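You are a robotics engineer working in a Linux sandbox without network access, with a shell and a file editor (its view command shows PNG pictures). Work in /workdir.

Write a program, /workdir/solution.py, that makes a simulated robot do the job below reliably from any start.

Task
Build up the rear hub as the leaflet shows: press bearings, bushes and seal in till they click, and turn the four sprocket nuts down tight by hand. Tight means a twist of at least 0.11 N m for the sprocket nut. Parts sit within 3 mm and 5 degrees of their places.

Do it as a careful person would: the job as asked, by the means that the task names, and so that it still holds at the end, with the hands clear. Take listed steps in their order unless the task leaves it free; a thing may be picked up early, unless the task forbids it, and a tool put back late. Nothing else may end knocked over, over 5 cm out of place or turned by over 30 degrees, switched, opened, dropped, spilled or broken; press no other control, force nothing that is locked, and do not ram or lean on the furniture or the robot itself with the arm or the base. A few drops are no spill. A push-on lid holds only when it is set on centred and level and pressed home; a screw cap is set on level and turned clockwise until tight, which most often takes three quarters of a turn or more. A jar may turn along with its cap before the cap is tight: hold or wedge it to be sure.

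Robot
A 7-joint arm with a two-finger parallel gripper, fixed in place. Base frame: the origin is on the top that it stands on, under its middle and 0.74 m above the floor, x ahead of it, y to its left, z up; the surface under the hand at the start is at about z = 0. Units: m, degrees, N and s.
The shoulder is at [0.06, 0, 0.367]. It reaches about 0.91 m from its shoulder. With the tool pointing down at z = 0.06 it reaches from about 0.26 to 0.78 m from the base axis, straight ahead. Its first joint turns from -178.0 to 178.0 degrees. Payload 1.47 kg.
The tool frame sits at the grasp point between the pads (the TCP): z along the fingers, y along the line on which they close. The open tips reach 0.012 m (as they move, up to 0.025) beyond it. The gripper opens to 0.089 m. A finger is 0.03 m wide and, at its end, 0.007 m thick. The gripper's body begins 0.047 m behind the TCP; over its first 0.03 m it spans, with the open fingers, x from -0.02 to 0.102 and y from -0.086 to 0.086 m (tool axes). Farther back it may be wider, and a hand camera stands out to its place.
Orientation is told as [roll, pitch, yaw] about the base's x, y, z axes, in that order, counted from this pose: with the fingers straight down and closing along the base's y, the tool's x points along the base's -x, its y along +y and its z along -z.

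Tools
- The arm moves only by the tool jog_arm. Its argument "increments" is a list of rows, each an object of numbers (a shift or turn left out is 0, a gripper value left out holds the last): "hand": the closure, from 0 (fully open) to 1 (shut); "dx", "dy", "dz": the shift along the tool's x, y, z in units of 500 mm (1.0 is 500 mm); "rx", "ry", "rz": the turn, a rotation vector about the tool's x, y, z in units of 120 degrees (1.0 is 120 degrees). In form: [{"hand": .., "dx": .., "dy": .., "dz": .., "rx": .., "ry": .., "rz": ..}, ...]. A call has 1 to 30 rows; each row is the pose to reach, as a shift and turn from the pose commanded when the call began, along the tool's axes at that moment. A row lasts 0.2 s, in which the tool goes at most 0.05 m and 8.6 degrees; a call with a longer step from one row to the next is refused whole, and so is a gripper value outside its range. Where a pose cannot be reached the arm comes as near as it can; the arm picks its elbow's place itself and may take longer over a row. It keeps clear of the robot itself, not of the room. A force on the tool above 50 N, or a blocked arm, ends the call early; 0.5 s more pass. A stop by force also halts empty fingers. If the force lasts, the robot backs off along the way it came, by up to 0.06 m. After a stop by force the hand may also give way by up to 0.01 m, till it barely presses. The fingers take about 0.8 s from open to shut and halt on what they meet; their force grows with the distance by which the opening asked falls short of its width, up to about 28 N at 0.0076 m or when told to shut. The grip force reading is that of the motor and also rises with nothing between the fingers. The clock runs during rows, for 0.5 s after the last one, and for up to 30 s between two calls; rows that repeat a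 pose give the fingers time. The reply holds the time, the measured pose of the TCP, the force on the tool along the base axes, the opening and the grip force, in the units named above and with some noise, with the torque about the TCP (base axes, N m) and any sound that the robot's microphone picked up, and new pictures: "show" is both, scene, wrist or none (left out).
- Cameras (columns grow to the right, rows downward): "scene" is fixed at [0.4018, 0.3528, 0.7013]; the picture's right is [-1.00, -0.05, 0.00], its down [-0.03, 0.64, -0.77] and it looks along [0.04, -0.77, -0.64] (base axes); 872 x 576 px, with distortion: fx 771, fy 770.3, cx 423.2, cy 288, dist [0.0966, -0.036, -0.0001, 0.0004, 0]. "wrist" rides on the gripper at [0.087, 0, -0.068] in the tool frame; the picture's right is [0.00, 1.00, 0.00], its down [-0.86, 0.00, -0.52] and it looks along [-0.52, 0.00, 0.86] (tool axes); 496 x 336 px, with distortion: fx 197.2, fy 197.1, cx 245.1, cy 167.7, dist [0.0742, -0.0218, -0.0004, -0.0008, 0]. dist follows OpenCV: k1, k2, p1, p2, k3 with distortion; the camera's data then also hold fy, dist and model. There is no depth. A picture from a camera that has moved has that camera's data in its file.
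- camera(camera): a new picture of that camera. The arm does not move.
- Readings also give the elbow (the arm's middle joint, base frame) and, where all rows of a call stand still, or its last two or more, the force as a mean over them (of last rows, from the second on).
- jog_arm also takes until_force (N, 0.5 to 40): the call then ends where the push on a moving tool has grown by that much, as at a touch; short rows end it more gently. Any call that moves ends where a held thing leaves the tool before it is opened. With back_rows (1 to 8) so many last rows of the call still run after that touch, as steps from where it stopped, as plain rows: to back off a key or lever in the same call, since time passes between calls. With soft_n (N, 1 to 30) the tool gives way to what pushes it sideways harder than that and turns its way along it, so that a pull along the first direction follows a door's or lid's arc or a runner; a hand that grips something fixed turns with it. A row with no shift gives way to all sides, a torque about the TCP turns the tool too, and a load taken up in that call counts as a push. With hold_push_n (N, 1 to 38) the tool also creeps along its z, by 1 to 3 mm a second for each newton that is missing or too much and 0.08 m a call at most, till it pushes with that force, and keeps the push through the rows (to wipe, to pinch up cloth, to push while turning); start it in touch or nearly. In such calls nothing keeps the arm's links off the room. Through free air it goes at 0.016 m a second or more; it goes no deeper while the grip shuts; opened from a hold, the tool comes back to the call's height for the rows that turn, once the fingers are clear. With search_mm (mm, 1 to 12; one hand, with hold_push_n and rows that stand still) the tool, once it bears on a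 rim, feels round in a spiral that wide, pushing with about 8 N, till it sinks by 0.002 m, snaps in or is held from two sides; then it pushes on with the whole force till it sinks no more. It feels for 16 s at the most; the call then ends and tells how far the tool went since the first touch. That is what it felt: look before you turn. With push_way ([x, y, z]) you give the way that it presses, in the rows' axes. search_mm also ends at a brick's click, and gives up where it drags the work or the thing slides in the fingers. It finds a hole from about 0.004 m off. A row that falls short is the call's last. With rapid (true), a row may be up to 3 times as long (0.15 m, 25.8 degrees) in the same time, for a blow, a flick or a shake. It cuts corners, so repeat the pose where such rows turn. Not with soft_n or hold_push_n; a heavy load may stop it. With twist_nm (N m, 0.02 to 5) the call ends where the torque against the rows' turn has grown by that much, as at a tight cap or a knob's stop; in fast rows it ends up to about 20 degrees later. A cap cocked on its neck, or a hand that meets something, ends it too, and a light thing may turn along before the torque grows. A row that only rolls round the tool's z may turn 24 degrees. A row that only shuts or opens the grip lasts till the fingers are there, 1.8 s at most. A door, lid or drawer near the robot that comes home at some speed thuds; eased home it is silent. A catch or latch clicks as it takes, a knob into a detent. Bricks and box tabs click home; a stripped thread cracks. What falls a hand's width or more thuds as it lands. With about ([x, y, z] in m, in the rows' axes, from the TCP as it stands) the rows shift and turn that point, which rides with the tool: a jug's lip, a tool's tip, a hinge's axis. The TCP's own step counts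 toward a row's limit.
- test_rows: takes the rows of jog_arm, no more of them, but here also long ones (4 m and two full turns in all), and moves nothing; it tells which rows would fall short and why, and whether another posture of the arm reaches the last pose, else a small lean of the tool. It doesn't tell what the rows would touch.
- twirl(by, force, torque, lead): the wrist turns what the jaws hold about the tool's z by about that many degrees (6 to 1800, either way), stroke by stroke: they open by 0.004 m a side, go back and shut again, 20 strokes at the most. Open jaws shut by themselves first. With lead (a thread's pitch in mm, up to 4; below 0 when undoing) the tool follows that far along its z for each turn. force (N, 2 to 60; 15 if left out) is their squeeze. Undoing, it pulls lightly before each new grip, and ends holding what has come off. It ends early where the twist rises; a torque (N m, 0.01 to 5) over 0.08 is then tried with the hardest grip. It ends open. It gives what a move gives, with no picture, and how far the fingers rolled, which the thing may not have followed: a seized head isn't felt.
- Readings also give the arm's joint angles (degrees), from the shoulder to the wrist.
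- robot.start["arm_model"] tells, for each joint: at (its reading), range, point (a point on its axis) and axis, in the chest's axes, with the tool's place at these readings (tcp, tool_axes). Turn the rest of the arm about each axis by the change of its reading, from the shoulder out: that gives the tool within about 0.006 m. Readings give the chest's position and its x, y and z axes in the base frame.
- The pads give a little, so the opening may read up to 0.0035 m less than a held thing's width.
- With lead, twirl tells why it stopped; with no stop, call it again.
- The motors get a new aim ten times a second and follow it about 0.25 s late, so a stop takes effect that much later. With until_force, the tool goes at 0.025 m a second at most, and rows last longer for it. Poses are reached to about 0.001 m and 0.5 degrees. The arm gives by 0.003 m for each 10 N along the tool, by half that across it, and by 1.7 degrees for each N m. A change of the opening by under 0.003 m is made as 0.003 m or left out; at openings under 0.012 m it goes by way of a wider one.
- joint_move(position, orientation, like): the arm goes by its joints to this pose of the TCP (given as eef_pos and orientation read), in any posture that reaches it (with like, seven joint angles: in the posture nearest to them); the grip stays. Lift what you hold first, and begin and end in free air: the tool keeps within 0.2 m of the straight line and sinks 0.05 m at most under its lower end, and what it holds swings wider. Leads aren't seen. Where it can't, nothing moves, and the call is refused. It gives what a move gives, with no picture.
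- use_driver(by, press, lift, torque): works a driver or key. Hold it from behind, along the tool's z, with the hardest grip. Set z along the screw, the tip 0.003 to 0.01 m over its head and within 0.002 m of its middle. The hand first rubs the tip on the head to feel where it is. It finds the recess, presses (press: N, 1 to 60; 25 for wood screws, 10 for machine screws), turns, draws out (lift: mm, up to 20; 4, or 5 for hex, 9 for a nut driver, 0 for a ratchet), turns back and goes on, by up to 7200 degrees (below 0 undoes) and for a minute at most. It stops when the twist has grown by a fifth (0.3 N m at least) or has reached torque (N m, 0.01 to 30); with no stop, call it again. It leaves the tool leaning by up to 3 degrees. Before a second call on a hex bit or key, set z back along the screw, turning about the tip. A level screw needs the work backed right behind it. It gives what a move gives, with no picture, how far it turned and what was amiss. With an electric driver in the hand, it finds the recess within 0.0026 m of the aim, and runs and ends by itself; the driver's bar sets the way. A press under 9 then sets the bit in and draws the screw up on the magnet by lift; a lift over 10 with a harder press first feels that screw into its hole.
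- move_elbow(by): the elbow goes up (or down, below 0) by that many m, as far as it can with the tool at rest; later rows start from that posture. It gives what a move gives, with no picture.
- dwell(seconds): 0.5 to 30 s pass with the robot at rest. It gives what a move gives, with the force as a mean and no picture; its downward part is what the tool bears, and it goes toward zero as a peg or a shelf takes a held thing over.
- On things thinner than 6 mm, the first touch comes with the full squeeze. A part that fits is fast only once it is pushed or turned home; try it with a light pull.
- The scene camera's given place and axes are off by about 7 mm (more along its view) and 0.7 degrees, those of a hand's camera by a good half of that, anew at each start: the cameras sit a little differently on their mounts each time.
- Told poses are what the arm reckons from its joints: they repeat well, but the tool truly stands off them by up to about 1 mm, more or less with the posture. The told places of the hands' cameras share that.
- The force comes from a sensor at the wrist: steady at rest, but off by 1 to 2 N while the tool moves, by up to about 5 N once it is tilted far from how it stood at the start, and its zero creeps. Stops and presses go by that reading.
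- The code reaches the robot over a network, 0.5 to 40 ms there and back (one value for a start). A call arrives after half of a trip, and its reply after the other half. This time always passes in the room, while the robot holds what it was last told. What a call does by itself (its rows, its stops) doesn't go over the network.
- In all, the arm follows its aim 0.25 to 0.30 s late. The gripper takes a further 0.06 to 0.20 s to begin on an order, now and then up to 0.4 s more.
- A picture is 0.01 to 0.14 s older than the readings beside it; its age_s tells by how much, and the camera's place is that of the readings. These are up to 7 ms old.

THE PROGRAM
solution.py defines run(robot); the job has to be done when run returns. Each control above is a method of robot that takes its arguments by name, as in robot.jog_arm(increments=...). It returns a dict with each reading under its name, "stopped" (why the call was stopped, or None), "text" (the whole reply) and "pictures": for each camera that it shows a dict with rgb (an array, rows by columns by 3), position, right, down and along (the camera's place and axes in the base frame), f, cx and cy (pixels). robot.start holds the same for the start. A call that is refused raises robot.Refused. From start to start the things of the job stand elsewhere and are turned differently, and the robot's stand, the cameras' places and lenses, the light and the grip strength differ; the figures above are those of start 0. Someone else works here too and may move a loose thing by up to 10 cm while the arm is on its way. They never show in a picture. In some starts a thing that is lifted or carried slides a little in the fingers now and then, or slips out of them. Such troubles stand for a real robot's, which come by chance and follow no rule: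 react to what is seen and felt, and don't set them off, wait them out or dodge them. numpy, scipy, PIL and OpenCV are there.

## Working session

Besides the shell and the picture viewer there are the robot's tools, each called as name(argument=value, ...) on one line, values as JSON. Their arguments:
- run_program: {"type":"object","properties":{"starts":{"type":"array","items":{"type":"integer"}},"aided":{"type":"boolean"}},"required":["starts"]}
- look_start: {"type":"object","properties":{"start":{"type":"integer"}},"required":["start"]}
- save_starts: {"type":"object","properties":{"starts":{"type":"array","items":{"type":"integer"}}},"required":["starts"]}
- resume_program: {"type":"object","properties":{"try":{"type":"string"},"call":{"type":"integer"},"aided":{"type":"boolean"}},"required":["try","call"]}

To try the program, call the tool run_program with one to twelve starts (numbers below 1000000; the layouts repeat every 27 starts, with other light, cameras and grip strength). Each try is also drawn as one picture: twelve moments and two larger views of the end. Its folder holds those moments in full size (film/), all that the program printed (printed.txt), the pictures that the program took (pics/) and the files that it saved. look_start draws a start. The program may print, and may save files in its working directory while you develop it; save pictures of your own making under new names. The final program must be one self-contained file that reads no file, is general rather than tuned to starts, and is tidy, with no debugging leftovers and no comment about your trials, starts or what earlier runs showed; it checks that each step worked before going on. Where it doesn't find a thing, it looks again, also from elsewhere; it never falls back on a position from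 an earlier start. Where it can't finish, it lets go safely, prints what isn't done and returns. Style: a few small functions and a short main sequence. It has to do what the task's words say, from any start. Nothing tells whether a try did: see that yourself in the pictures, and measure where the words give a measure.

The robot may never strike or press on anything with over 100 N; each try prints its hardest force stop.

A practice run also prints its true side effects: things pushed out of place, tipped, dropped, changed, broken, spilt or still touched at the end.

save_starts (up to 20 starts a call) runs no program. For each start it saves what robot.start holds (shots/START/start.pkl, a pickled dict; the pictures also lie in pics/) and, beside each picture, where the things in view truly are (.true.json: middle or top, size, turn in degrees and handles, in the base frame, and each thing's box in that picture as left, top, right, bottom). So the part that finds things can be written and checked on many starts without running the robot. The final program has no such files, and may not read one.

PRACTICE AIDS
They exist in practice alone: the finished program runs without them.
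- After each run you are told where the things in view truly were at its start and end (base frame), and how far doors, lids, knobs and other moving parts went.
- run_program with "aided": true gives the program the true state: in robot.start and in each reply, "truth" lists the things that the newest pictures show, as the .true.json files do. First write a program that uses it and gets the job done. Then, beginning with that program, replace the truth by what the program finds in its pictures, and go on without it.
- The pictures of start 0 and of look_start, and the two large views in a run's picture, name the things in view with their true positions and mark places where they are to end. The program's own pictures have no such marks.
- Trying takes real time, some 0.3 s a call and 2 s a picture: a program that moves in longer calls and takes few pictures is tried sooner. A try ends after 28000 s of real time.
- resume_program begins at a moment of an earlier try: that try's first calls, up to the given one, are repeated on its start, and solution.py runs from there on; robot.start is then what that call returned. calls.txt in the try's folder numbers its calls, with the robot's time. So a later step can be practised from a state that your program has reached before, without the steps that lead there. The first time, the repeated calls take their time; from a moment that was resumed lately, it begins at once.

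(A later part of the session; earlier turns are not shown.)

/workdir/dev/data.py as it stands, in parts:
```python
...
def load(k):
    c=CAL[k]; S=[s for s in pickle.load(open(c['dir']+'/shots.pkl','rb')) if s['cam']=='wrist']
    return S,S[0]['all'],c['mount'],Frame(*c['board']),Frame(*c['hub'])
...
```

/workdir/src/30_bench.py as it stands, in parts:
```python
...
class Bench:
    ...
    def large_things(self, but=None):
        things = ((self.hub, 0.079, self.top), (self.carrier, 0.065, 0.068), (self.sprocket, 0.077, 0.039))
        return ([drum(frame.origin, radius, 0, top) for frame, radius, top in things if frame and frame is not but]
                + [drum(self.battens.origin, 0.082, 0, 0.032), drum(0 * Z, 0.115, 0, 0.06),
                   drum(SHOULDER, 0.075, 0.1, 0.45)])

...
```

```bash
cd /workdir; cat src/35_arm.py src/40_plan.py; cat dev/data.py dev/t_plan.py dev/build.sh
```

```text
# ---------------------------------------------------------------- the arm

DOWN = np.diag([-1.0, 1.0, -1.0])


class Pose(namedtuple('Pose', 'p R')):
    """The TCP's place and the tool's axes."""

    def shifted(self, shift):
        return Pose(self.p + shift, self.R)

    def back(self, distance):
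        return self.shifted(-distance * self.R[:, 2])

    def world(self, points):
        return points @ self.R.T + self.p

    def local(self, points):
        return (points - self.p) @ self.R


def tool_axes(facing, tilt=0):
    """The camera's side points to this bearing, and the fingers lean that way from straight down."""
    return turn(Z, facing + 180) @ DOWN @ turn(Y, tilt)


class Arm:
    """The robot's controls in terms of poses in the base frame."""

    def __init__(self, robot, bench):
        self.robot, self.bench, self.load = robot, bench, None
        model, chest = robot.start['arm_model'], np.array(robot.start['chest position'])
        self.home, self.limits = np.array(model['at']), np.array(model['range'])
        self.pivots, self.axles = np.array(model['point']) + chest, unit(np.array(model['axis']))
        self.tool = Pose(np.array(model['tcp']) + chest, np.array(model['tool_axes']).T)
        self.note(robot.start)

    def note(self, reply):
        self.reply, self.width, self.joints = reply, reply['width'], np.array(reply['joint angles'])
        self.pose = Pose(np.array(reply['eef_pos']),
                         Rotation.from_euler('xyz', reply['orientation'], degrees=True).as_matrix() @ DOWN)
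        return reply

    @property
    def tips(self):
        """The height of the fingertips when they point straight down."""
        return self.pose.p[2] - tip_reach(self.width)

    def forward(self, joints):
        """The tool's pose, and a point on each joint's axis and its direction."""
        whole, shift, pivots, axles = np.eye(3), np.zeros(3), [], []
        for pivot, axle, spin in zip(self.pivots, self.axles, turn(self.axles, (joints - self.home)[:, None])):
            pivots.append(whole @ pivot + shift)
            axles.append(whole @ axle)
            shift, whole = shift + whole @ (pivot - spin @ pivot), whole @ spin
        return Pose(whole @ self.tool.p + shift, whole @ self.tool.R), np.array(pivots), np.array(axles)

    def solve(self, pose):
        """Joint angles in an easy posture for this pose, or None."""
        ahead = outward(pose.back(0.15).p)
        joints = np.array([ahead, 20, 0, 115, 0, 45, wrap(ahead - bearing(pose.R[:, 1]) - 90)])
        ease = np.array([1, 1, 0.3, 1, 0.8, 1, 1])
        for _ in range(30):
            now, pivots, axles = self.forward(joints)
            error = np.r_[pose.p - now.p, 0.3 * Rotation.from_matrix(pose.R @ now.R.T).as_rotvec()]
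            if error @ error < 1e-7:
                easy = 30 < joints[3] < 167 and np.all(np.abs(joints[[2, 4, 6]]) < [45, 115, 165])
                return joints if easy else None
            slopes = np.r_[np.cross(axles, now.p - pivots).T, 0.3 * axles.T] * ease
            step = slopes.T @ np.linalg.solve(slopes @ slopes.T + (1e-5 + 0.1 * error @ error) * np.eye(6), error)
            joints = np.clip(joints + np.degrees(ease * step), *(self.limits + [3, -3]).T)
        return None

    def room(self, joints, hand, but=None):
        """The least clearance of the forearm, the gripper's body and these points of the hand."""
        pose, pivots, _ = self.forward(joints)
        forearm = np.r_[np.linspace(pivots[3], pivots[5], 6), np.linspace(pivots[5], pose.back(0.27).p, 3)]
        points = np.concatenate([forearm, pose.world(BODY_SHAPE), pose.world(hand)])
        margins = np.repeat([0.055, 0.004, 0], [len(forearm), len(BODY_SHAPE), len(hand)])
        return (self.bench.clearance(points, but) - margins).min()

    def hand(self):
        return np.concatenate([*finger_shape(self.width), *([] if self.load is None else [self.load])])

    def fits(self, pose, hand, margin, but=None):
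        """Whether the arm reaches this pose with so much room."""
        if self.bench.clearance(pose.world(hand), but).min() < margin:
            return False
        joints = self.solve(pose)
        return joints is not None and self.room(joints, hand, but) >= margin - 0.001

    def raised(self, pose, height):
        """A reachable pose over this one, at least so high."""
        inward = heading(outward(pose.p)) * np.sign(0.45 - gap(pose.p, SHOULDER))
        above = (pose.shifted(max(height - pose.p[2], 0) * Z + pull * inward) for pull in np.arange(0, 0.13, 0.02))
        return next((p for p in above if self.solve(p) is not None), None)

    def is_clear(self, route):
        hand = self.hand()
        for start, end in zip(route, route[1:]):
            count = int(np.abs(end - start).max() / 3) + 6
            rooms = [self.room(joints, hand) for joints in np.linspace(start, end, count)]
            if min(rooms) < min(0.02, rooms[0] - 0.002, rooms[-1] - 0.002):
                return False
        return True

    def travel(self, goal):
        """Goes to a pose by the joints, as high on the way as it takes to pass everything."""
        for height in (0, 0.12, 0.16, 0.2, 0.25, 0.32):
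            stops = [self.raised(end, height) for end in (self.pose, goal) if end.p[2] < height - 0.01] + [goal]
            route = [None if stop is None else self.solve(stop) for stop in stops]
            if all(joints is not None for joints in route) and self.is_clear([self.joints] + route):
                try:
                    for stop, joints in zip(stops, route):
                        self.swing(stop, joints)
                    return
                except self.robot.Refused as refusal:
                    log('refused', refusal, stop.p, joints)  # DEBUG
                    continue
        raise Lost('there is no clear way for the arm')

    def swing(self, pose, joints):
        angles = Rotation.from_matrix(pose.R @ DOWN).as_euler('xyz', degrees=True)
        self.note(self.robot.joint_move(position=pose.p.tolist(), orientation=angles.tolist(), like=joints.tolist()))
        if np.abs(self.joints - joints).max() > 8 or self.reply['stopped']: log('posture', joints, self.joints, self.reply['stopped'])  # DEBUG
        self.check_load()
        if np.linalg.norm(self.pose.p - pose.p) > 0.02:
            raise Lost('the arm was stopped on its way')

    def move(self, pose, step=0.025, **options):
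        """Goes straight to a nearby pose; tells how far short of it the tool stopped."""
        shift = self.pose.local(pose.p)
        spin = Rotation.from_matrix(self.pose.R.T @ pose.R).as_rotvec(degrees=True)
        count = int(min(30, 1 + max(np.linalg.norm(shift) / step, np.linalg.norm(spin) / 8)))
        rows = [dict(zip(('dx', 'dy', 'dz', 'rx', 'ry', 'rz'), (np.r_[shift / 0.5, spin / 120] * share).tolist()))
                for share in np.arange(1, count + 1) / count]
        self.note(self.robot.jog_arm(increments=rows, **options))
        if self.reply['stopped'] and not options: log('stopped', self.reply['stopped'])  # DEBUG
        self.check_load()
        return np.linalg.norm(pose.p - self.pose.p)

    def feel(self, pose, force):
        """Goes gently toward a pose till the tool meets this force."""
        return self.move(pose, step=0.005, until_force=force)

    def search(self, force, reach):
        """Feels round for the hole under what is held, and pushes it in."""
        self.note(self.robot.jog_arm(increments=[{}] * 2, hold_push_n=force, search_mm=reach / MM,
                                     push_way=(-self.pose.R[2]).tolist()))
        self.check_load()

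    def grip(self, width):
        self.load = None
        self.note(self.robot.jog_arm(increments=[{'hand': float(np.clip(1 - width / OPEN, 0, 1))}] * 2))

    def hold(self, points):
        """Notes that the fingers now carry the thing that these points lie on."""
        self.load, self.held_width = self.pose.local(points), self.width

    def check_load(self):
        if self.load is not None and (self.width < 0.6 * self.held_width or self.reply['finger_force'] < 0.7):
            log('lost load', self.width, self.reply['finger_force'], self.pose.p, self.reply['text'][-300:])  # DEBUG
            self.load = None
            raise Lost('the part slipped out of the fingers')

    def lift(self, height):
        """Lifts what is held straight up, after sliding it out from under the robot's stand if need be."""
        hand, start = self.hand(), self.pose.shifted(0.009 * Z)
        slides = [0 * Z] + [far * heading(way) for far in (0.02, 0.04, 0.06, 0.08, 0.1) for way in range(0, 360, 20)]
        floor = min(0.004, self.bench.clearance(start.world(hand)).min() - 0.001)

        def is_free(slide):
            path = np.r_[np.linspace(0 * Z, slide, 5), np.linspace(slide, slide + height * Z, 8)]
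            return all(self.bench.clearance(start.world(hand) + shift).min() > floor for shift in path)

        slide = next(filter(is_free, slides), 0 * Z)
        if slide.any():
            self.move(start)
            self.move(start.shifted(slide), step=0.012)
        self.move(self.raised(start.shifted(slide), start.p[2] + height) or start.shifted(slide + height * Z), step=0.012)


# ---------------------------------------------------------------- choosing grasps

# A grasp, the opening before it, and the tilt at which to stand the part down (None: it can go straight in).
Grasp = namedtuple('Grasp', 'pose width opening set_tilt')
TILTS = np.arange(-35, 56, 5)
HOVER = 0.06


def fingers(grasp):
    return np.concatenate([*finger_shape(grasp.width), *finger_shape(grasp.opening)])


def first_that_fits(arm, grasps, thing, hover=HOVER):
    """The first grasp that the arm can come to; roomy ones are preferred to the next few."""
    reach = {}

    def can_reach(pose):
        key = tuple(pose.R.round(2).flat) + tuple((pose.p / 0.01).round())
        if key not in reach:
            reach[key] = arm.solve(pose) is not None and arm.solve(pose.back(hover)) is not None
        return reach[key]

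    found = []
    for cost, grasp in sorted(grasps, key=lambda entry: entry[0]):
        if found and cost > min(total for total, _ in found):
            break
        hand = fingers(grasp)
        points = grasp.pose.world(hand)
        room = arm.bench.clearance(points, thing).min()
        if room > 0.0015 and can_reach(grasp.pose) and arm.fits(grasp.pose, hand, 0.0015, thing):
            aside = arm.bench.clearance(points + 0.004 * Z, thing).min()
            found.append((cost + 1.5 * ramp(aside, 0.005, 0.0015), grasp))
    if not found:
        raise Lost('the fingers cannot get at the part')
    return min(found, key=lambda entry: entry[0])[1]


def covered_length(line, behind_tip, aside):
    """How much of a line of contact (tool frame) lies well on the pads when its middle is placed so."""
    across_tip, across_side = np.abs(unit(line)[[0, 2]])
    share = np.linspace(-0.475, 0.475, 20)
    x, back = aside + share * line[0], behind_tip - share * line[2]
    on_pad = (np.abs(x) < 0.015 - 0.003 * across_side) & (back > 0.0025 * across_tip) & (back < 0.028)
    return on_pad.mean() * np.linalg.norm(line)


def set_down_cost(part, axis, centre, width):
    """The best tilt of the tool to stand a held part down at (its axis and centre in the tool frame), and its cost."""
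    kind, angles = part.kind, np.radians(TILTS)
    up = np.c_[np.sin(angles), 0 * angles, -np.cos(angles)]
    lean = np.arccos(np.abs(up @ axis).clip(0, 1))
    bottom = up @ centre - kind.radius * np.sin(lean) - kind.height / 2 * np.cos(lean)
    drop = np.maximum(bottom + 0.015 * np.abs(up[:, 0]) - tip_reach(width) * up[:, 2] + MM, 0)
    lean = np.degrees(lean)
    stands = lean < 0.6 * np.degrees(np.arctan2(kind.radius, kind.height / 2))
    cost = np.where(stands, (lean / 15) ** 2, 9 + (90 - lean) / 3) + drop / 0.002 + np.abs(TILTS - 5) / 50
    return TILTS[cost.argmin()], cost.min()


def small_part_grasps(part):
    """Grasps with their costs: the upright ones that suit the hub come first."""
    kind, ahead = part.kind, outward(part.centre)
    upright = part.axis[2] > 0.999
    if upright:
        facings, tilts = ahead + steps(150, 15), [0, 10, 20, 30, 40, 50, -15, -30]
    else:
        facings, tilts = bearing(part.axis) + np.arange(0, 360, 180 if part.axis[2] > 0.01 else 90), TILTS
    for facing, tilt in product(facings, tilts):
        axes = tool_axes(facing, tilt)
        axis = part.axis @ axes
        by_faces = abs(axis[1]) > 0.7
        width, line = (kind.height, 2 * kind.radius * Z) if by_faces else (2 * kind.radius, kind.height * axis)
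        effort = abs(wrap(facing - ahead)) / 150 + abs(tilt) / 50
        nominal = kind.hold - kind.height / 2
        holds = product(steps(0.012, 0.003), np.r_[nominal, steps(0.009, 0.003) + 0.003])
        for aside, depth in holds:
            length = covered_length(line, depth, aside)
            if length < min(0.45 * kind.height, 0.008):
                continue
            centre = np.array([aside, 0, tip_reach(width) - depth])
            if upright and tilt == 0 and aside == 0 and depth == nominal:
                set_tilt, cost = None, 0
            else:
                set_tilt, cost = set_down_cost(part, axis, centre, width)
                cost += 4 + abs(aside) / 0.012 + 3 * ramp(length, min(kind.height, 0.014), 0)
            pose = Pose(part.centre - axes @ centre, axes)
            yield cost + effort, Grasp(pose, width, width + 0.013, set_tilt)
            yield cost + effort + 1, Grasp(pose, width, width + 0.007, set_tilt)


def carrier_grasps(frame):
    """By the boss, closing between the studs; the tool leans out where it is far."""
    for quarter, skew, tilt in product(range(4), (0, -12, 12), (0, 6, 12, 18, 24)):
        facing = frame.yaw + 90 * quarter + skew
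        axes, aside = tool_axes(facing, tilt), -0.006 * ramp(tilt, 0, 18)
        corner = 0.0497 + (0.015 + aside) * np.sin(np.radians(tilt))
        pose = Pose(at_height(frame.origin, corner) - axes @ [aside, 0, tip_reach(0.058)], axes)
        cost = tilt / 6 + abs(skew) / 12 + abs(wrap(facing - outward(frame.origin))) / 90
        yield cost, Grasp(pose, 0.058, 0.07, None)


def sprocket_grasps(frame):
    """By the wall, with one finger in the hole."""
    for side, way in product(range(0, 360, 15), (-90, 90)):
        p = frame.world(0.0505 * heading(side) + (0.0325 + tip_reach(0.05)) * Z)
        facing = frame.yaw + side + way
        cost = 20 * abs(gap(p, SHOULDER) - 0.45) + abs(wrap(side, 90)) / 45 + abs(wrap(facing - outward(p))) / 200
        yield cost, Grasp(Pose(p, tool_axes(facing)), 0.05, 0.062, None)


def viewpoints(target, side, distance):
    """Poses from which the wrist camera shows a target, those that see it from this side first."""
    options = []
    for swing, tilt in product(steps(150, 30), range(-30, 61, 10)):
        axes = tool_axes(outward(target) + swing, tilt)
        for up, right in product((0, 12, 24), (0, -20, 20)):
            ray = axes @ unit(turn(Y, up) @ SIGHT + np.tan(np.radians(right)) * Y)
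            miss = np.degrees(np.arccos(np.clip(-ray @ unit(side), -1, 1)))
            cost = miss + abs(swing) / 10 + abs(up - 6) / 3 + abs(right) / 3 + abs(tilt - 10) / 10
            options.append((cost, Pose(target - distance * ray - axes @ CAMERA, axes)))
    return [pose for _, pose in sorted(options, key=lambda option: option[0])]


import sys; sys.path.insert(0,'/workdir/dev')
from sol import *
import pickle,json,time,glob
from mont import mont
CAL=pickle.load(open('/workdir/dev/cal.pkl','rb'))
NAMES={'dark spacer tube':TUBE,'short axle collar':COLLAR,'orange wheel bearing':ORANGE,'rubber drive bush':BUSH,'blue carrier bearing':BLUE,'brown dust seal':SEAL,'sprocket nut':NUT}
def load(k):
    c=CAL[k]; S=[s for s in pickle.load(open(c['dir']+'/shots.pkl','rb')) if s['cam']=='wrist']
    return S,S[0]['all'],c['mount'],Frame(*c['board']),Frame(*c['hub'])
def drum(c,r,z0,z1): return np.concatenate([at_height(c,z)+r*heading(np.arange(0,360,15)) for z in (z0,z1)])
def hid(v,s,T):
    g=lambda n:[t for t in T if n in t['name']][0]['centre']
    H=[s['p']+f@s['R'].T for f in finger_shape(s['width'])]
    H=[f[i:i+30] for f in H for i in range(0,len(f)-15,15)]
    H+=[drum(g('rear hub'),.08,.018,.093),drum(g('sprocket carrier'),.066,.018,.06),drum(g('gold'),.082,.018,.038),grid([-.14,.14],[-.12,.22],[.06,.1]),drum([.02,0.02,0],.135,0,.06),s['p']+block(.03,.045,[.045,.06])@s['R'].T]
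    return grown(np.any([hull_mask(v,h) for h in H],0),2)
def tilt_of(p): return np.degrees(np.arccos(min(1,abs(p.axis[2]))))
def crop(v,c,part=None,txt='',n=50,sc=3):
    u=v.project(np.array(c)); im=cv2.getRectSubPix(v.rgb.astype(np.uint8),(n,n),(u.real,u.imag)); im=cv2.resize(im,None,fx=sc,fy=sc,interpolation=cv2.INTER_CUBIC)
    if part is not None:
        o,f,b,fs=rims(part.kind,part.centre[None],part.axis[None],v.place)
        for L in (o,f,b) if fs[0] else (o,):
            for q in (v.project(L[0])-u)*sc+(n*sc-1)/2*(1+1j): cv2.circle(im,(int(round(q.real)),int(round(q.imag))),1,(255,0,255),-1)
    cv2.putText(im,txt,(2,12),0,0.42,(255,255,0),1); return im
def truth(k):
    T=json.load(open(f'/workdir/shots/{k}/pics/000_scene.true.json'))['things']
    g=lambda n:[t for t in T if n in t['name']][0]
    s,c=np.array(g('gold')['centre']),np.array(g('sprocket carrier')['centre'])
    yaw=bearing(c-s)-np.degrees(np.arctan2(.025,.435)); o=s-turn(Z,yaw)@[-.215,.05,0]
    return T,Frame(o[0],o[1],yaw)
from data import *
class Rob:
    def __init__(s,k): s.start=pickle.load(open(f'/workdir/shots/{k}/start.pkl','rb'))
def world(k):
    T,b=truth(k); B=Bench(b); g=lambda n:[t for t in T if n in t['name']][0]
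    F=lambda t:Frame(*t['centre'][:2],t['yaw']); B.hub,B.carrier,B.sprocket=F(g('rear hub')),F(g('sprocket carrier')),F(g('gold'))
    for t in T:
        K=NAMES.get(t['name'])
        if not K: continue
        c=np.array(t['centre']); l=b.local(c); tt=min(t['tilt'],180-t['tilt'])
        n=b.axes@(X*np.sign(l[0]) if abs(l[0])-.32>abs(l[1])-.16 else Y*np.sign(l[1])); az=bearing(n)
        if tt==90 and k in(5,): az+=90
        ax=heading(az)*np.sin(np.radians(tt))+Z*np.cos(np.radians(tt))
        B.parts.append(Part(K,c,ax,1))
    return B,Arm(Rob(k),B)
if __name__=='__main__':
  for k in ([int(a) for a in sys.argv[1:]] or range(27)):
    B,A=world(k); r=[]
    def show(g): return 'f%d t%d'%(wrap(bearing(g.pose.R[:,1])+90-outward(g.pose.p)),np.degrees(np.arcsin(g.pose.R[2,0])))
    for K in (TUBE,ORANGE,BUSH,'c',BLUE,SEAL,'s',NUT,COLLAR):
        if K in('c','s'):
            f=B.carrier if K=='c' else B.sprocket
            try: g=first_that_fits(A,(carrier_grasps if K=='c' else sprocket_grasps)(f),f,0.035); r.append(K+' '+show(g))
            except Lost: r.append('NO '+K)
            if K=='c': B.carrier=None; B.top=.137
            else: B.sprocket=None
            continue
        for p in [p for p in B.parts if p.kind==K]:
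            t=time.time()
            try:
                g=first_that_fits(A,small_part_grasps(p),p); c=g.pose.local(p.centre)
                if g.set_tilt is not None:
                    lean=np.degrees(np.arccos(abs((tool_axes(0,g.set_tilt)@(p.axis@g.pose.R))[2])))
                    r.append('%s%d %s x%d d%d o%d>%d lean%d (%.0fs)'%(K.name.split()[-1],tilt_of(p),show(g),round(c[0]*1e3),round((tip_reach(g.width)-c[2])*1e3),round((g.opening-g.width)*1e3),g.set_tilt,lean,time.time()-t))
            except Lost: r.append('NO %s%d (%.0fs)'%(K.name,tilt_of(p),time.time()-t))
            B.forget(p)
    print(k,'; '.join(r),flush=True)
#!/bin/bash
cat /workdir/src/[0-9]*.py > /workdir/dev/sol.py
```

```bash
cd /workdir; cat dev/base.py dev/ex3.py dev/ex5.py dev/t_cal.py dev/t_parts.py dev/t_near.py; ls runs; cat tab.py; python3 -c "
import json;print(json.dumps(json.load(open('shots/0/pics/000_scene.true.json'))['things'][:4]))"
```

```text
import numpy as np, cv2, pickle
from scipy.spatial.transform import Rotation as Rot
R0=np.diag([-1.,1.,-1.])
Z=np.array([0,0,1.])
def rot(axis,deg): return Rot.from_rotvec(np.radians(deg)*np.asarray(axis,float)/np.linalg.norm(axis)).as_matrix()
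def down(xdir,tilt=0):
    """tool x toward azimuth xdir, fingers leaning toward that side by tilt"""
    return rot(Z,xdir+180)@R0@rot([0,1,0],tilt)
def azim(p): return np.degrees(np.arctan2(p[1],p[0]-0.06))
class Arm:
    def __init__(s,robot):
        s.r=robot; s.n=0; s.take(robot.start); s.shots=[]
    def take(s,o):
        s.o=o; s.p=np.array(o['eef_pos']); s.R=Rot.from_euler('xyz',o['orientation'],degrees=True).as_matrix()@R0
        s.q=np.array(o['joint angles']); return o
    def move(s,p=None,R=None,hand=None,step=0.045,turn=8,hold=0,**kw):
        p=s.p if p is None else np.asarray(p,float); R=s.R if R is None else R
        while True:
            d=s.R.T@(p-s.p); w=Rot.from_matrix(s.R.T@R).as_rotvec(degrees=True)
            n=int(max(1,np.ceil(np.linalg.norm(d)/step),np.ceil(np.linalg.norm(w)/turn)))
            rows=[]
            for i in range(1,min(n,30-hold)+1):
                r=dict(zip(('dx','dy','dz','rx','ry','rz'),map(float,np.r_[d*i/n/0.5,w*i/n/120])))
                if hand is not None: r['hand']=hand
                rows.append(r)
            last=n<=30-hold
            if last: rows+= [rows[-1]]*hold
            o=s.take(s.r.jog_arm(increments=rows,**kw))
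            if last or o['stopped']: return o
    def jmove(s,p,R,like=None):
        e=Rot.from_matrix(R@R0).as_euler('xyz',degrees=True)
        kw={} if like is None else dict(like=[float(x) for x in like])
        return s.take(s.r.joint_move(position=[float(x) for x in p],orientation=[float(x) for x in e],**kw))
    def grip(s,h,n=1):
        return s.take(s.r.jog_arm(increments=[{'hand':float(h)}]*n))
    def shot(s,cam='wrist',tag=''):
        o=s.r.camera(camera=cam); pic=dict(o['pictures'][cam]); pic.update(tag=tag,p=s.p,R=s.R,truth=o.get('truth'),width=s.o['width'],cam=cam); s.shots.append(pic); return pic
    def save(s): pickle.dump(s.shots,open('shots.pkl','wb'))
    def say(s,t=''): 
        o=s.o; print(t,'p',o['eef_pos'],'o',o['orientation'],'F',o['force'],'M',o['moment'],'w',o['width'],o['finger_force'],'q',o['joint angles'],'t',o['time'],o['stopped'])
def things(o,name): return [t for t in o['truth'] if name in t['name']]
CAM=np.array([0.087,0,-0.068]); ALONG=np.array([-0.5173,0,0.8558])
def view(a,c,xdir,tilt,dist):
    R=down(xdir,tilt); p=np.asarray(c)-R@(CAM+dist*ALONG); return p,R
import time
def ok(a,p,R):
    q=a.k.ik(p,R)
    return q if q is not None and 32<q[3]<166 and abs(q[2])<35 and abs(q[4])<100 else None
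def goto(a,p,R,q):
    try: a.jmove(p,R,q)
    except a.r.Refused as e: print('refused',p,q); return False
    if abs(a.q-q).max()>30: print('posture',q.round(),a.q)
    return True
def look(a,c,dist,tag,tilts=(31,20,40,10,50,0,60,-10),dx=0,zmin=0.13):
    for t in tilts:
        p,R=view(a,c,azim(c)+dx,t,dist); q=ok(a,p,R)
        if q is not None and p[2]>zmin and goto(a,p,R,q): return a.shot(tag=tag)
    print('no view',tag,c)
def look2(a,c,tag,side):
    r=c-[0.06,0,0]; r[2]=0; r/=np.linalg.norm(r)
    for back in (0,0.04,0.08,0.12):
      for t in (0,15,31,45):
        for dx in ((70,-70,40,-40,0) if side else (0,)):
            p,R=view(a,c+r*back*(1 if np.hypot(c[0]-.06,c[1])<0.45 else -1)+side*(dx==0)*0.07*np.cross(Z,r),azim(c)+dx,t,0.19); q=ok(a,p,R)
            if q is not None and p[2]>0.09 and goto(a,p,R,q): return a.shot(tag=tag)
    print('no view',tag,c)
def run(robot):
    t0=time.time()
    a=Arm(robot); S=robot.start; a.k=Kin(S)
    C=lambda n,i=0: np.array(things(S,n)[i]['centre'])
    try:
        pass
        pass
        car,spr=C('sprocket carrier'),C('gold'); u=(car-spr)*[1,1,0]; u/=np.linalg.norm(u); v=np.cross(Z,u); o=((car+spr)/2-0.06*v)*[1,1,0]
        hub=np.r_[C('hub')[:2],0.093]
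        look(a,hub,0.23,'hub',(0,)); look(a,hub,0.16,'hub',(0,),110); look(a,hub,0.16,'hub',(0,),-110)
        for s in (-0.27,-0.09,0.09,0.27): look(a,o+s*u-0.12*v,0.27,'survey')
        look(a,np.r_[car[:2],0.05],0.19,'carrier',(0,10,20,31),zmin=0.11); look(a,np.r_[spr[:2],0.038],0.21,'sprocket',(0,10,20,31),zmin=0.11)
        odd=[t for t in S['truth'] if t['size'][0]<0.1]
        odd.sort(key=lambda t:-(t['tilt']>0)-(t['foot_top_z'][0]<0.01)-np.random.rand())
        for t in odd[:5]:
            c=np.array(t['centre']); look2(a,c,'near '+t['name'],0)
            if t['tilt']>0: look2(a,c,'near '+t['name'],1)
        print('total',time.time()-t0,a.o['time'])
    finally:
        for s in a.shots: s['all']=S['truth']
        a.save()
def pick(a,c,ztip,w,xd=None,h=1,tag=''):
    xd=azim(c) if xd is None else xd
    a.grip(H(w+0.02)); p=np.r_[c[:2],ztip+tip(w)]
    go(a,p+0.03*Z,down(xd),0.15); a.shot(tag=tag+' pre'); a.move(p,until_force=6); a.grip(h,2); say(a,'grip '+tag)
    a.move(a.p+0.05*Z,hold=3); print('  load',a.o['force'],a.o['moment'],a.o['width']); a.shot(tag=tag+' held')
def put(a,c,ztip,w,xd=None,f=8,tag='',pre=0.02):
    xd=azim(c) if xd is None else xd
    p=np.r_[c[:2],ztip+tip(w)]
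    go(a,p+pre*Z,down(xd),0.21); a.shot(tag=tag+' over'); a.move(p,until_force=f,step=0.004); say(a,'put %s tip %.4f'%(tag,a.p[2]-tip(w)))
    a.grip(H(w+0.012),2); a.move(a.p+0.03*Z)
def press(a,c,z,w=0,f=35):
    a.grip(H(w),2); p=np.r_[c[:2],z+tip(w)]; a.shot(tag='prepress')
    a.move(p-0.02*Z,until_force=3,step=0.004); say(a,' touch tip %.4f'%(a.p[2]-tip(w)))
    for f in (35,):
        a.move(a.p-0.03*Z,until_force=f,step=0.003); say(a,' press %d tip %.4f'%(f,a.p[2]-tip(w)))
    a.move(a.p+0.04*Z); a.grip(0.3); a.shot(tag='pressed')


def ins(a,c,ztouch,w,xd,tag,f=10):
    p=np.r_[c[:2],ztouch+tip(w)]
    go(a,p+0.012*Z,down(xd),0.19); a.shot(tag=tag+' over'); a.move(p+0.002*Z)
    a.take(a.r.jog_arm(increments=[{}]*2,hold_push_n=f,search_mm=3)); say(a,'search %s tip %.4f'%(tag,a.p[2]-tip(w)))
def rel(a,w): a.grip(H(w+0.008),2); say(a,' rel'); a.move(a.p+0.025*Z)
def run(robot):
    a=Arm(robot); S=robot.start; a.k=Kin(S)
    try:
        hub=np.array([0.4043,-0.2812,0.093]); hy=39.1; xd=hy-90
        
        pick(a,np.array([0.464,-0.526,0]),0.026,0.047,xd=xd,tag='blue'); ins(a,hub,0.128,0.047,xd,'blue'); rel(a,.047); press(a,hub,0.105); tr(a,'blue')
        c=np.array([0.519,-0.581,0.022]); R=down(azim(c),20); a.grip(H(0.06)); p=c-R@[-0.015+0.005,0,tip(0.047)]-0.001*Z
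        go(a,p+0.03*Z,R,0.12); a.move(p,until_force=5); a.grip(1,2); say(a,'seal tilt grip'); a.move(a.p+0.04*Z); a.shot(tag='seal tilt')
        d=np.array([0.39,-0.5,0.022]); R2=down(azim(d),20); p2=d+R2@R.T@(p-c)
        go(a,p2+0.01*Z,R2,0.12); a.move(p2-0.004*Z,until_force=3,step=0.004); a.grip(H(0.06),2); a.move(a.p+0.03*Z)
        c=np.array(tr(a,'seal')[0]['centre']); p=np.r_[c[:2],0.022+tip(0.047)]; a.move(p+0.02*Z,down(azim(c))); a.move(p)
        for w in (0.046,0.043,0.04,0): a.grip(H(w),2); say(a,'seal grip %.3f'%w)
        a.move(a.p+0.04*Z); a.shot(tag='seal held')
        ins(a,hub,0.124,0.047,xd,'seal'); rel(a,.047); press(a,hub,0.115,0.02); tr(a,'seal')
        u=rot(Z,-45)@[1,0,0]; c=np.array([0.2412,-0.1622,0])+0.0503*u
        pick(a,c,0.032,0.05,xd=-135,tag='sprocket')
        u=rot(Z,xd)@[1,0,0]; ins(a,hub+0.0503*u,0.128,0.05,xd-90,'sprocket',8); rel(a,.05); a.shot(tag='spr on'); tr(a,'gold')
        pick(a,np.array([0.19,-0.374,0]),0.0235,0.017,xd=1-90,tag='nut')
        c=hub+0.052*rot(Z,hy+45+180)@[1,0,0]; ins(a,c,0.1335,0.017,xd,'nut',4); tr(a,'nut',c)
        for k in range(3):
            a.take(a.r.twirl(by=720,torque=0.15,lead=1.5)); say(a,'twirl tip %.4f'%(a.p[2]-tip(.017))); print(a.o['text'].split('chest axes')[1][40:],a.q); tr(a,'nut',c)
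    finally: a.save()
import sys; sys.path.insert(0,'/workdir/dev')
from sol import *
import pickle,json,time,glob
from mont import mont
out={}
for d in sorted(glob.glob('/workdir/runs/011_start*')+glob.glob('/workdir/runs/007_start*')):
    k=int(d.split('start')[1]); S=[s for s in pickle.load(open(d+'/shots.pkl','rb')) if s['cam']=='wrist']; T=S[0]['all']
    st=pickle.load(open(f'/workdir/shots/{k}/start.pkl','rb'))
    g=lambda n:[t for t in T if n in t['name']][0]
    t=time.time(); b=find_board(View(st['pictures']['scene']))
    V=[View(s) for s in S if s['tag']=='hub']
    sc,hub,m=find_hub_roughly(V[0],b.world([0,.07,0])); t1=time.time()
    W=[View(s,m) for s in S if s['tag']=='survey']; t2=time.time()
    hub,b2,m=calibrate(V,W,hub,b,m); t3=time.time()
    r=[]
    for tag,n,o in (('carrier','sprocket carrier',carrier_outline(.048)),('sprocket','gold',sprocket_outline(.038))):
        v=[View(s,m) for s in S if s['tag']==tag]
        if v:
            s2,f=find_outline(v,o,b2.world([.22 if tag=='carrier' else -.21,.06,0]),0.11); r.append((round(s2,2),((f.origin-g(n)['centre'])[:2]*1e3).round(1).tolist(),round(wrap(f.yaw-g(n)['yaw'],90),1)))
    print(k,'%.2f'%sc,((hub.origin-g('rear hub')['centre'])[:2]*1e3).round(1),round(wrap(hub.yaw-g('rear hub')['yaw'],90),1),m.round(1),'board',(b.local(b2.origin)[:2]*1e3).round(),round(b2.yaw-b.yaw,1),str(r).replace('np.float64',''),'t %.1f %.1f %.1f %.1f'%(t1-t,t2-t1,t3-t2,time.time()-t3))
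    out[k]=dict(dir=d,mount=m,hub=(*hub.origin[:2],hub.yaw),board=(*b2.origin[:2],b2.yaw))
pickle.dump(out,open('/workdir/dev/cal.pkl','wb'))
from data import *
ims=[]; errs=[]
for k in ([int(a) for a in sys.argv[1:]] or CAL):
    S,T,m,b,hub=load(k); t=time.time()
    E=[]
    for s in S:
        if s['tag']=='survey': v=View(s,m); E.append(Evidence(v,b,hid(v,s,T)))
    spots=b.world(grid(steps(.42,.003),steps(.19,.003)-.06,[0]))
    P=find_parts(E,spots); used=set(); msg=[]; lo=1e9
    for tr in T:
        K=NAMES.get(tr['name'])
        if not K: continue
        c=np.array(tr['centre']); d=[gap(p.centre,c) for p in P]; i=int(np.argmin(d)); p=P[i]; tt=min(tr['tilt'],180-tr['tilt'])
        bad=None
        if d[i]>.015: bad='MISS %s t%d'%(K.name[-4:],tt); p=None
        else:
            used.add(i); lo=min(lo,(p.score*100))
            if p.kind!=K or abs(tilt_of(p)-tt)>12 or d[i]>.003: bad='%s t%d>%s t%d d%.0f s%d'%(K.name[-4:],tt,p.kind.name[-4:],tilt_of(p),d[i]*1e3,(p.score*100))
            else: errs.append(d[i])
        if bad:
            msg.append(bad)
            for e in sorted(E,key=lambda e:np.linalg.norm(e.view.place-c)-e.view.inside(e.view.project(c),10))[:2]: ims.append(crop(e.view,c,p,'%d %s'%(k,bad)))
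    for i,p in enumerate(P):
        if i not in used:
            msg.append('FALSE %s s%d %s'%(p.kind.name[-4:],(p.score*100),b.local(p.centre)[:2].round(2))); e=max(E,key=lambda e:e.sight(p.centre[None]+.0)[0]+e.view.inside(e.view.project(p.centre))); ims.append(crop(e.view,p.centre,p,'%d false %d'%(k,(p.score*100))))
    print(k,'%.1fs lo %d'%(time.time()-t,lo),msg,flush=True)
print(np.percentile(errs,[50,90,99])*1e3)
if ims: mont(ims[:120],'/workdir/v/a.png',12)
from data import *
from collections import defaultdict
ims=[]; errs=defaultdict(list); sc=defaultdict(list); rng=np.random.default_rng(0)
for k in ([int(a) for a in sys.argv[1:]] or CAL):
    S,T,m,b,hub=load(k); G=defaultdict(list)
    for s in S:
        if s['tag'].startswith('near'):
            v=View(s,m); i=min((abs(v.project(np.array(t['centre']))-(248+168j)),i) for i,t in enumerate(T) if t['name']==s['tag'][5:])[1]
            G[i].append(Evidence(v,b,hid(v,s,T)))
    for i,E in G.items():
        tr=T[i]; K=NAMES[tr['name']]; c=np.array(tr['centre']); tt=min(tr['tilt'],180-tr['tilt'])
        p=fit_part(E,[q for q in KINDS if q.look==K.look or {q.look,K.look}=={'black','steel'}],c+rng.normal(size=3)*[.003,.003,0])
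        bad=p is None or p.kind!=K or abs(tilt_of(p)-tt)>10 or gap(p.centre,c)>.0025
        if p: errs[K.name,tt>0].append(gap(p.centre,c)*1e3); sc[K.name,tt>0].append(p.score)
        txt='%d %s%d'%(k,K.name[-4:],tt)+('>none' if p is None else '>%s%d d%.0f'%(p.kind.name[-1:],tilt_of(p),gap(p.centre,c)*1e3))
        if bad: print(txt)
        if bad or tt>0: ims+=[crop(e.view,c,p,('!' if bad else '')+txt) for e in E]
for n in errs: print(n,len(errs[n]),np.percentile(errs[n],[50,100]).round(1),np.percentile(sc[n],[0,50]).round(2))
if ims: mont(ims[:120],'/workdir/v/a.png',12)
002_start1
004_start9
005_start9
006_start9
007_start1
007_start2
007_start3
007_start5
008_start9
009_start9
010_start9
011_start0
011_start10
011_start11
011_start12
011_start13
011_start17
011_start18
011_start20
011_start29
011_start4
011_start6
011_start8
import json,sys,numpy as np,pickle
for s in range(40):
    T=json.load(open(f'shots/{s}/pics/000_scene.true.json'))['things']
    st=pickle.load(open(f'shots/{s}/start.pkl','rb'))
    print('==',s,len(T),'eef',st['eef_pos'],st['orientation'],'cam',st['pictures']['scene']['position'], st['pictures']['scene']['rgb'].shape, st['pictures']['scene']['f'])
    for t in T:
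        c=t['centre']
        if t['tilt']!=0 or t['name'] in('rear hub','sprocket carrier','gold chain sprocket') or t['foot_top_z'][0]<0.01:
            print('   %-22s'%t['name'],c,'r=%.2f'%np.hypot(c[0],c[1]),t['size'],t['yaw'],t['tilt'],t['foot_top_z'])
[{"name": "rear hub", "centre": [0.275, -0.494, 0.056], "size": [0.156, 0.156, 0.075], "yaw": -112.0, "tilt": 0, "foot_top_z": [0.018, 0.093], "box": [484, 197, 604, 303]}, {"name": "dark spacer tube", "centre": [0.454, -0.332, 0.043], "size": [0.022, 0.022, 0.05], "yaw": 173.0, "tilt": 0, "foot_top_z": [0.018, 0.068], "box": [395, 309, 413, 350]}, {"name": "sprocket carrier", "centre": [0.132, -0.341, 0.043], "size": [0.128, 0.128, 0.049], "yaw": 137.0, "tilt": 0, "foot_top_z": [0.018, 0.067], "box": [615, 289, 729, 378]}, {"name": "short axle collar", "centre": [0.577, -0.412, 0.012], "size": [0.028, 0.028, 0.024], "yaw": 92.0, "tilt": 0, "foot_top_z": [0.0, 0.024], "box": [305, 289, 328, 316]}]
```

View /workdir/start0/pics/000_scene.png

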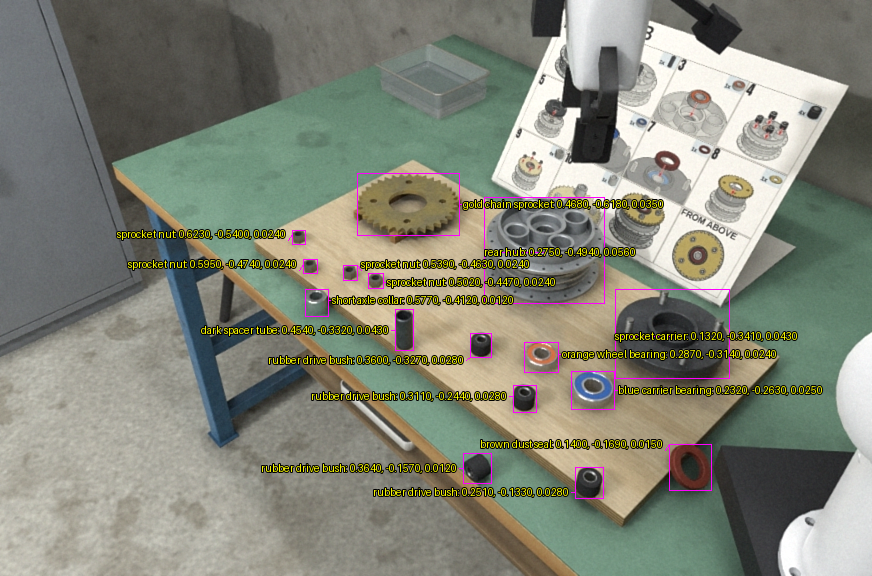

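```bash
cd /workdir; sed -i 's/drum(self.battens.origin, 0.082, 0, 0.032)/drum(self.battens.origin, 0.082, 0, 0.030)/' src/30_bench.py; sed -i 's/np.arccos(abs((tool_axes(0,g.set_tilt)@(p.axis@g.pose.R))\[2\]))/np.arccos(min(1,abs((tool_axes(0,g.set_tilt)@(p.axis@g.pose.R))[2])))/' dev/t_plan.py; dev/build.sh; cd dev; (timeout 500 python3 t_plan.py 0 1 2 3 4 5 6 7 8 9 10 11 12 13 > /tmp/a.txt 2>&1 &  timeout 500 python3 t_plan.py 14 15 16 17 18 19 20 21 22 23 24 25 26 > /tmp/b.txt 2>&1; wait); cat /tmp/a.txt /tmp/b.txt
```

```text
0 bush90 f72 t-24 x-3 d3 o13>55 lean9 (0s); bush0 f0 t-14 x0 d3 o13>-15 lean0 (1s); c f35 t0; seal32 f22 t-19 x9 d9 o13>-35 lean18 (1s); s f-75 t0; nut0 f0 t19 x-12 d3 o13>20 lean0 (3s); collar0 f89 t0 x-9 d3 o13>0 lean0 (2s)
1 bush0 f0 t39 x-9 d6 o13>40 lean0 (5s); c f-3 t0; seal44 f2 t19 x-12 d6 o13>55 lean9 (1s); s f87 t0; nut0 f0 t-14 x9 d3 o13>-15 lean0 (2s); nut0 f0 t0 x-9 d3 o13>0 lean0 (1s); collar90 f-62 t-35 x0 d3 o13>45 lean9 (0s)
2 bush32 f75 t-5 x-6 d6 o13>25 lean1 (0s); bush90 f-4 t-25 x-3 d3 o13>55 lean9 (0s); c f31 t0; NO dust seal0 (11s); s f-77 t0; nut0 f0 t20 x-12 d3 o13>20 lean0 (3s); nut0 f0 t9 x-9 d3 o13>10 lean0 (1s)
3 bush90 f69 t-25 x-3 d3 o13>55 lean9 (0s); bush0 f0 t-14 x0 d3 o13>-15 lean0 (2s); c f21 t0; seal0 f0 t-14 x9 d1 o13>-15 lean0 (3s); s f-82 t0; nut0 f0 t9 x0 d0 o13>10 lean0 (1s); nut90 f78 t-5 x-12 d3 o13>55 lean29 (1s); collar90 f75 t-35 x0 d3 o13>45 lean9 (0s)
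4 tube90 f-66 t-25 x0 d3 o13>55 lean9 (0s); bush0 f14 t20 x-9 d6 o13>20 lean0 (2s); c f-3 t0; NO s; nut0 f0 t-29 x12 d3 o13>-30 lean0 (4s); nut0 f120 t9 x0 d3 o13>5 lean4 (1s); collar90 f-51 t-35 x0 d3 o13>45 lean10 (0s)
5 bush90 f5 t34 x-3 d3 o13>5 lean89 (2s); c f-11 t0; seal39 f-4 t30 x-12 d3 o13>55 lean13 (1s); s f69 t0; nut0 f120 t9 x0 d3 o13>5 lean4 (1s); nut0 f-29 t0 x-6 d3 o13>0 lean0 (1s)
6 bush25 f6 t25 x-6 d6 o13>45 lean5 (1s); c f-11 t0; seal30 f-3 t25 x-9 d6 o13>40 lean15 (1s); s f68 t0; nut0 f0 t-29 x12 d3 o13>-30 lean0 (4s); nut0 f0 t0 x-9 d3 o13>0 lean0 (1s); nut0 f-73 t0 x-9 d3 o13>0 lean0 (2s); nut0 f-73 t0 x-9 d3 o13>0 lean0 (1s); collar90 f-76 t-35 x0 d3 o13>45 lean9 (0s)
7 bush0 f0 t19 x0 d3 o13>20 lean0 (2s); c f0 t0; seal0 f0 t10 x-3 d0 o13>10 lean0 (2s); s f-82 t0; nut0 f0 t-14 x0 d0 o13>-15 lean0 (2s); nut0 f-44 t0 x-9 d3 o13>0 lean0 (1s)
8 bush90 f-77 t-24 x-3 d3 o13>55 lean9 (0s); bush0 f0 t29 x-9 d6 o13>30 lean0 (3s); c f-14 t0; seal0 f0 t10 x-3 d0 o13>10 lean0 (2s); s f62 t0; nut0 f0 t-15 x0 d0 o13>-15 lean0 (2s); nut0 f0 t-14 x0 d0 o13>-15 lean0 (2s)
9 bush0 f0 t10 x0 d3 o13>10 lean0 (1s); c f-3 t0; seal0 f0 t10 x-3 d0 o13>10 lean0 (2s); s f74 t0; nut0 f0 t-14 x0 d0 o13>-15 lean0 (2s); nut0 f-58 t0 x-9 d3 o13>0 lean0 (1s)
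10 bush90 f-72 t-19 x-6 d3 o13>55 lean15 (0s); bush0 f0 t19 x0 d3 o13>20 lean0 (2s); c f-7 t0; NO s; nut0 f0 t-14 x0 d0 o13>-15 lean0 (2s); nut0 f0 t-14 x0 d0 o13>-15 lean0 (2s)
11 bush0 f0 t29 x0 d0 o13>30 lean0 (5s); c f-8 t0; seal39 f1 t19 x-12 d3 o13>55 lean4 (1s); s f-66 t0; nut90 f-52 t-5 x-12 d3 o13>55 lean29 (1s); nut0 f0 t-15 x0 d0 o13>-15 lean0 (2s); collar90 f-62 t-34 x0 d3 o13>45 lean10 (0s)
12 bush0 f-74 t0 x-9 d6 o13>0 lean0 (1s); bush0 f0 t29 x-9 d6 o13>30 lean0 (3s); c f-1 t0; NO dust seal0 (12s); s f78 t0; nut0 f0 t-14 x0 d0 o13>-15 lean0 (2s); nut0 f-44 t0 x-9 d3 o13>0 lean0 (2s); nut90 f-61 t-5 x-12 d3 o13>55 lean30 (1s); collar90 f-63 t-35 x0 d3 o13>45 lean10 (0s)
13 bush0 f0 t10 x0 d3 o13>10 lean0 (1s); c f0 t0; seal32 f6 t10 x-9 d6 o13>30 lean12 (0s); NO s; nut90 f-28 t-5 x-12 d3 o13>55 lean29 (1s); nut0 f0 t-14 x9 d3 o13>-15 lean0 (1s)
14 bush0 f-74 t0 x-9 d6 o13>0 lean0 (1s); bush0 f0 t9 x0 d3 o13>10 lean0 (1s); bush0 f0 t29 x-9 d6 o13>30 lean0 (3s); c f-2 t0; seal0 f-14 t19 x-12 d1 o13>20 lean0 (5s); s f76 t0; nut0 f0 t-15 x0 d0 o13>-15 lean0 (2s); collar90 f-66 t-35 x0 d3 o13>45 lean9 (0s)
15 bush0 f0 t29 x-9 d6 o13>30 lean0 (2s); c f-4 t0; NO dust seal0 (10s); s f84 t0; nut0 f0 t-14 x0 d0 o13>-15 lean0 (2s); nut0 f0 t-14 x0 d0 o13>-15 lean0 (1s); collar0 f-58 t0 x-9 d3 o13>0 lean0 (2s)
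16 bush90 f8 t24 x-12 d6 o13>-35 lean29 (2s); c f-10 t0; seal0 f0 t10 x-3 d0 o13>10 lean0 (2s); s f71 t0; nut0 f0 t-29 x12 d3 o13>-30 lean0 (4s)
17 bush0 f15 t29 x-9 d6 o13>30 lean0 (3s); c f-3 t0; seal0 f0 t19 x-12 d0 o13>20 lean0 (5s); s f87 t0; nut90 f-41 t-5 x-12 d3 o13>55 lean29 (1s)
18 bush0 f-59 t0 x-6 d6 o13>0 lean0 (1s); bush0 f0 t40 x-9 d6 o13>40 lean0 (5s); c f-2 t0; seal46 f6 t40 x-12 d12 o13>55 lean30 (2s); s f88 t0; nut0 f0 t-14 x0 d0 o13>-15 lean0 (2s); collar90 f-53 t-35 x0 d3 o13>45 lean10 (0s)
19 bush0 f0 t29 x-9 d6 o13>30 lean0 (2s); c f-11 t0; seal0 f0 t10 x-3 d0 o13>10 lean0 (2s); s f68 t0; nut0 f0 t-14 x0 d0 o13>-15 lean0 (2s); nut0 f0 t-14 x0 d0 o13>-15 lean0 (1s); collar90 f-62 t-35 x0 d3 o13>45 lean9 (0s)
20 bush0 f0 t10 x0 d3 o13>10 lean0 (1s); c f-6 t0; seal0 f-15 t10 x-3 d0 o13>10 lean0 (2s); s f-76 t0; nut0 f0 t-29 x12 d3 o13>-30 lean0 (4s); nut90 f-60 t-10 x-9 d3 o13>55 lean24 (1s); collar90 f-72 t-35 x0 d3 o13>45 lean9 (0s)
21 bush0 f0 t-15 x0 d3 o13>-15 lean0 (1s); c f24 t0; NO dust seal0 (11s); s f-81 t0; nut0 f0 t20 x-12 d3 o13>20 lean0 (3s); nut0 f0 t0 x6 d3 o13>0 lean0 (1s); nut90 f77 t-5 x-12 d3 o13>55 lean29 (1s)
22 bush0 f-74 t0 x-6 d6 o13>0 lean0 (1s); bush90 f-72 t-25 x-3 d3 o13>55 lean9 (0s); bush0 f0 t10 x0 d3 o13>10 lean0 (1s); c f-8 t0; NO dust seal0 (10s); s f-80 t0; nut0 f-14 t-29 x12 d3 o13>-30 lean0 (5s); nut0 f0 t-14 x9 d3 o13>-15 lean0 (2s)
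23 bush0 f0 t19 x0 d3 o13>20 lean0 (2s); c f-7 t0; NO dust seal0 (11s); NO s; nut0 f0 t-29 x12 d3 o13>-30 lean0 (4s); collar90 f-70 t-35 x0 d3 o13>45 lean9 (0s)
24 bush90 f-72 t49 x-6 d3 o13>-25 lean14 (1s); bush0 f0 t10 x0 d3 o13>10 lean0 (1s); c f-2 t0; NO dust seal0 (10s); s f88 t0; nut0 f0 t-14 x0 d0 o13>-15 lean0 (2s)
25 bush0 f-74 t0 x-9 d6 o13>0 lean0 (1s); bush0 f0 t29 x-9 d6 o13>30 lean0 (3s); c f-10 t0; seal0 f0 t9 x-3 d0 o13>10 lean0 (2s); s f-33 t0; nut0 f0 t-29 x12 d3 o13>-30 lean0 (4s); nut0 f0 t-14 x9 d3 o13>-15 lean0 (1s); collar0 f-74 t0 x-6 d3 o13>0 lean0 (1s)
26 bush0 f0 t0 x3 d6 o13>0 lean0 (1s); bush0 f0 t30 x-9 d6 o13>30 lean0 (3s); c f-2 t0; seal0 f0 t19 x-12 d1 o13>20 lean0 (5s); s f88 t0; nut0 f0 t-15 x0 d0 o13>-15 lean0 (2s); nut0 f-58 t0 x-9 d3 o13>0 lean0 (2s); nut0 f-59 t0 x-6 d3 o13>0 lean0 (1s)
```

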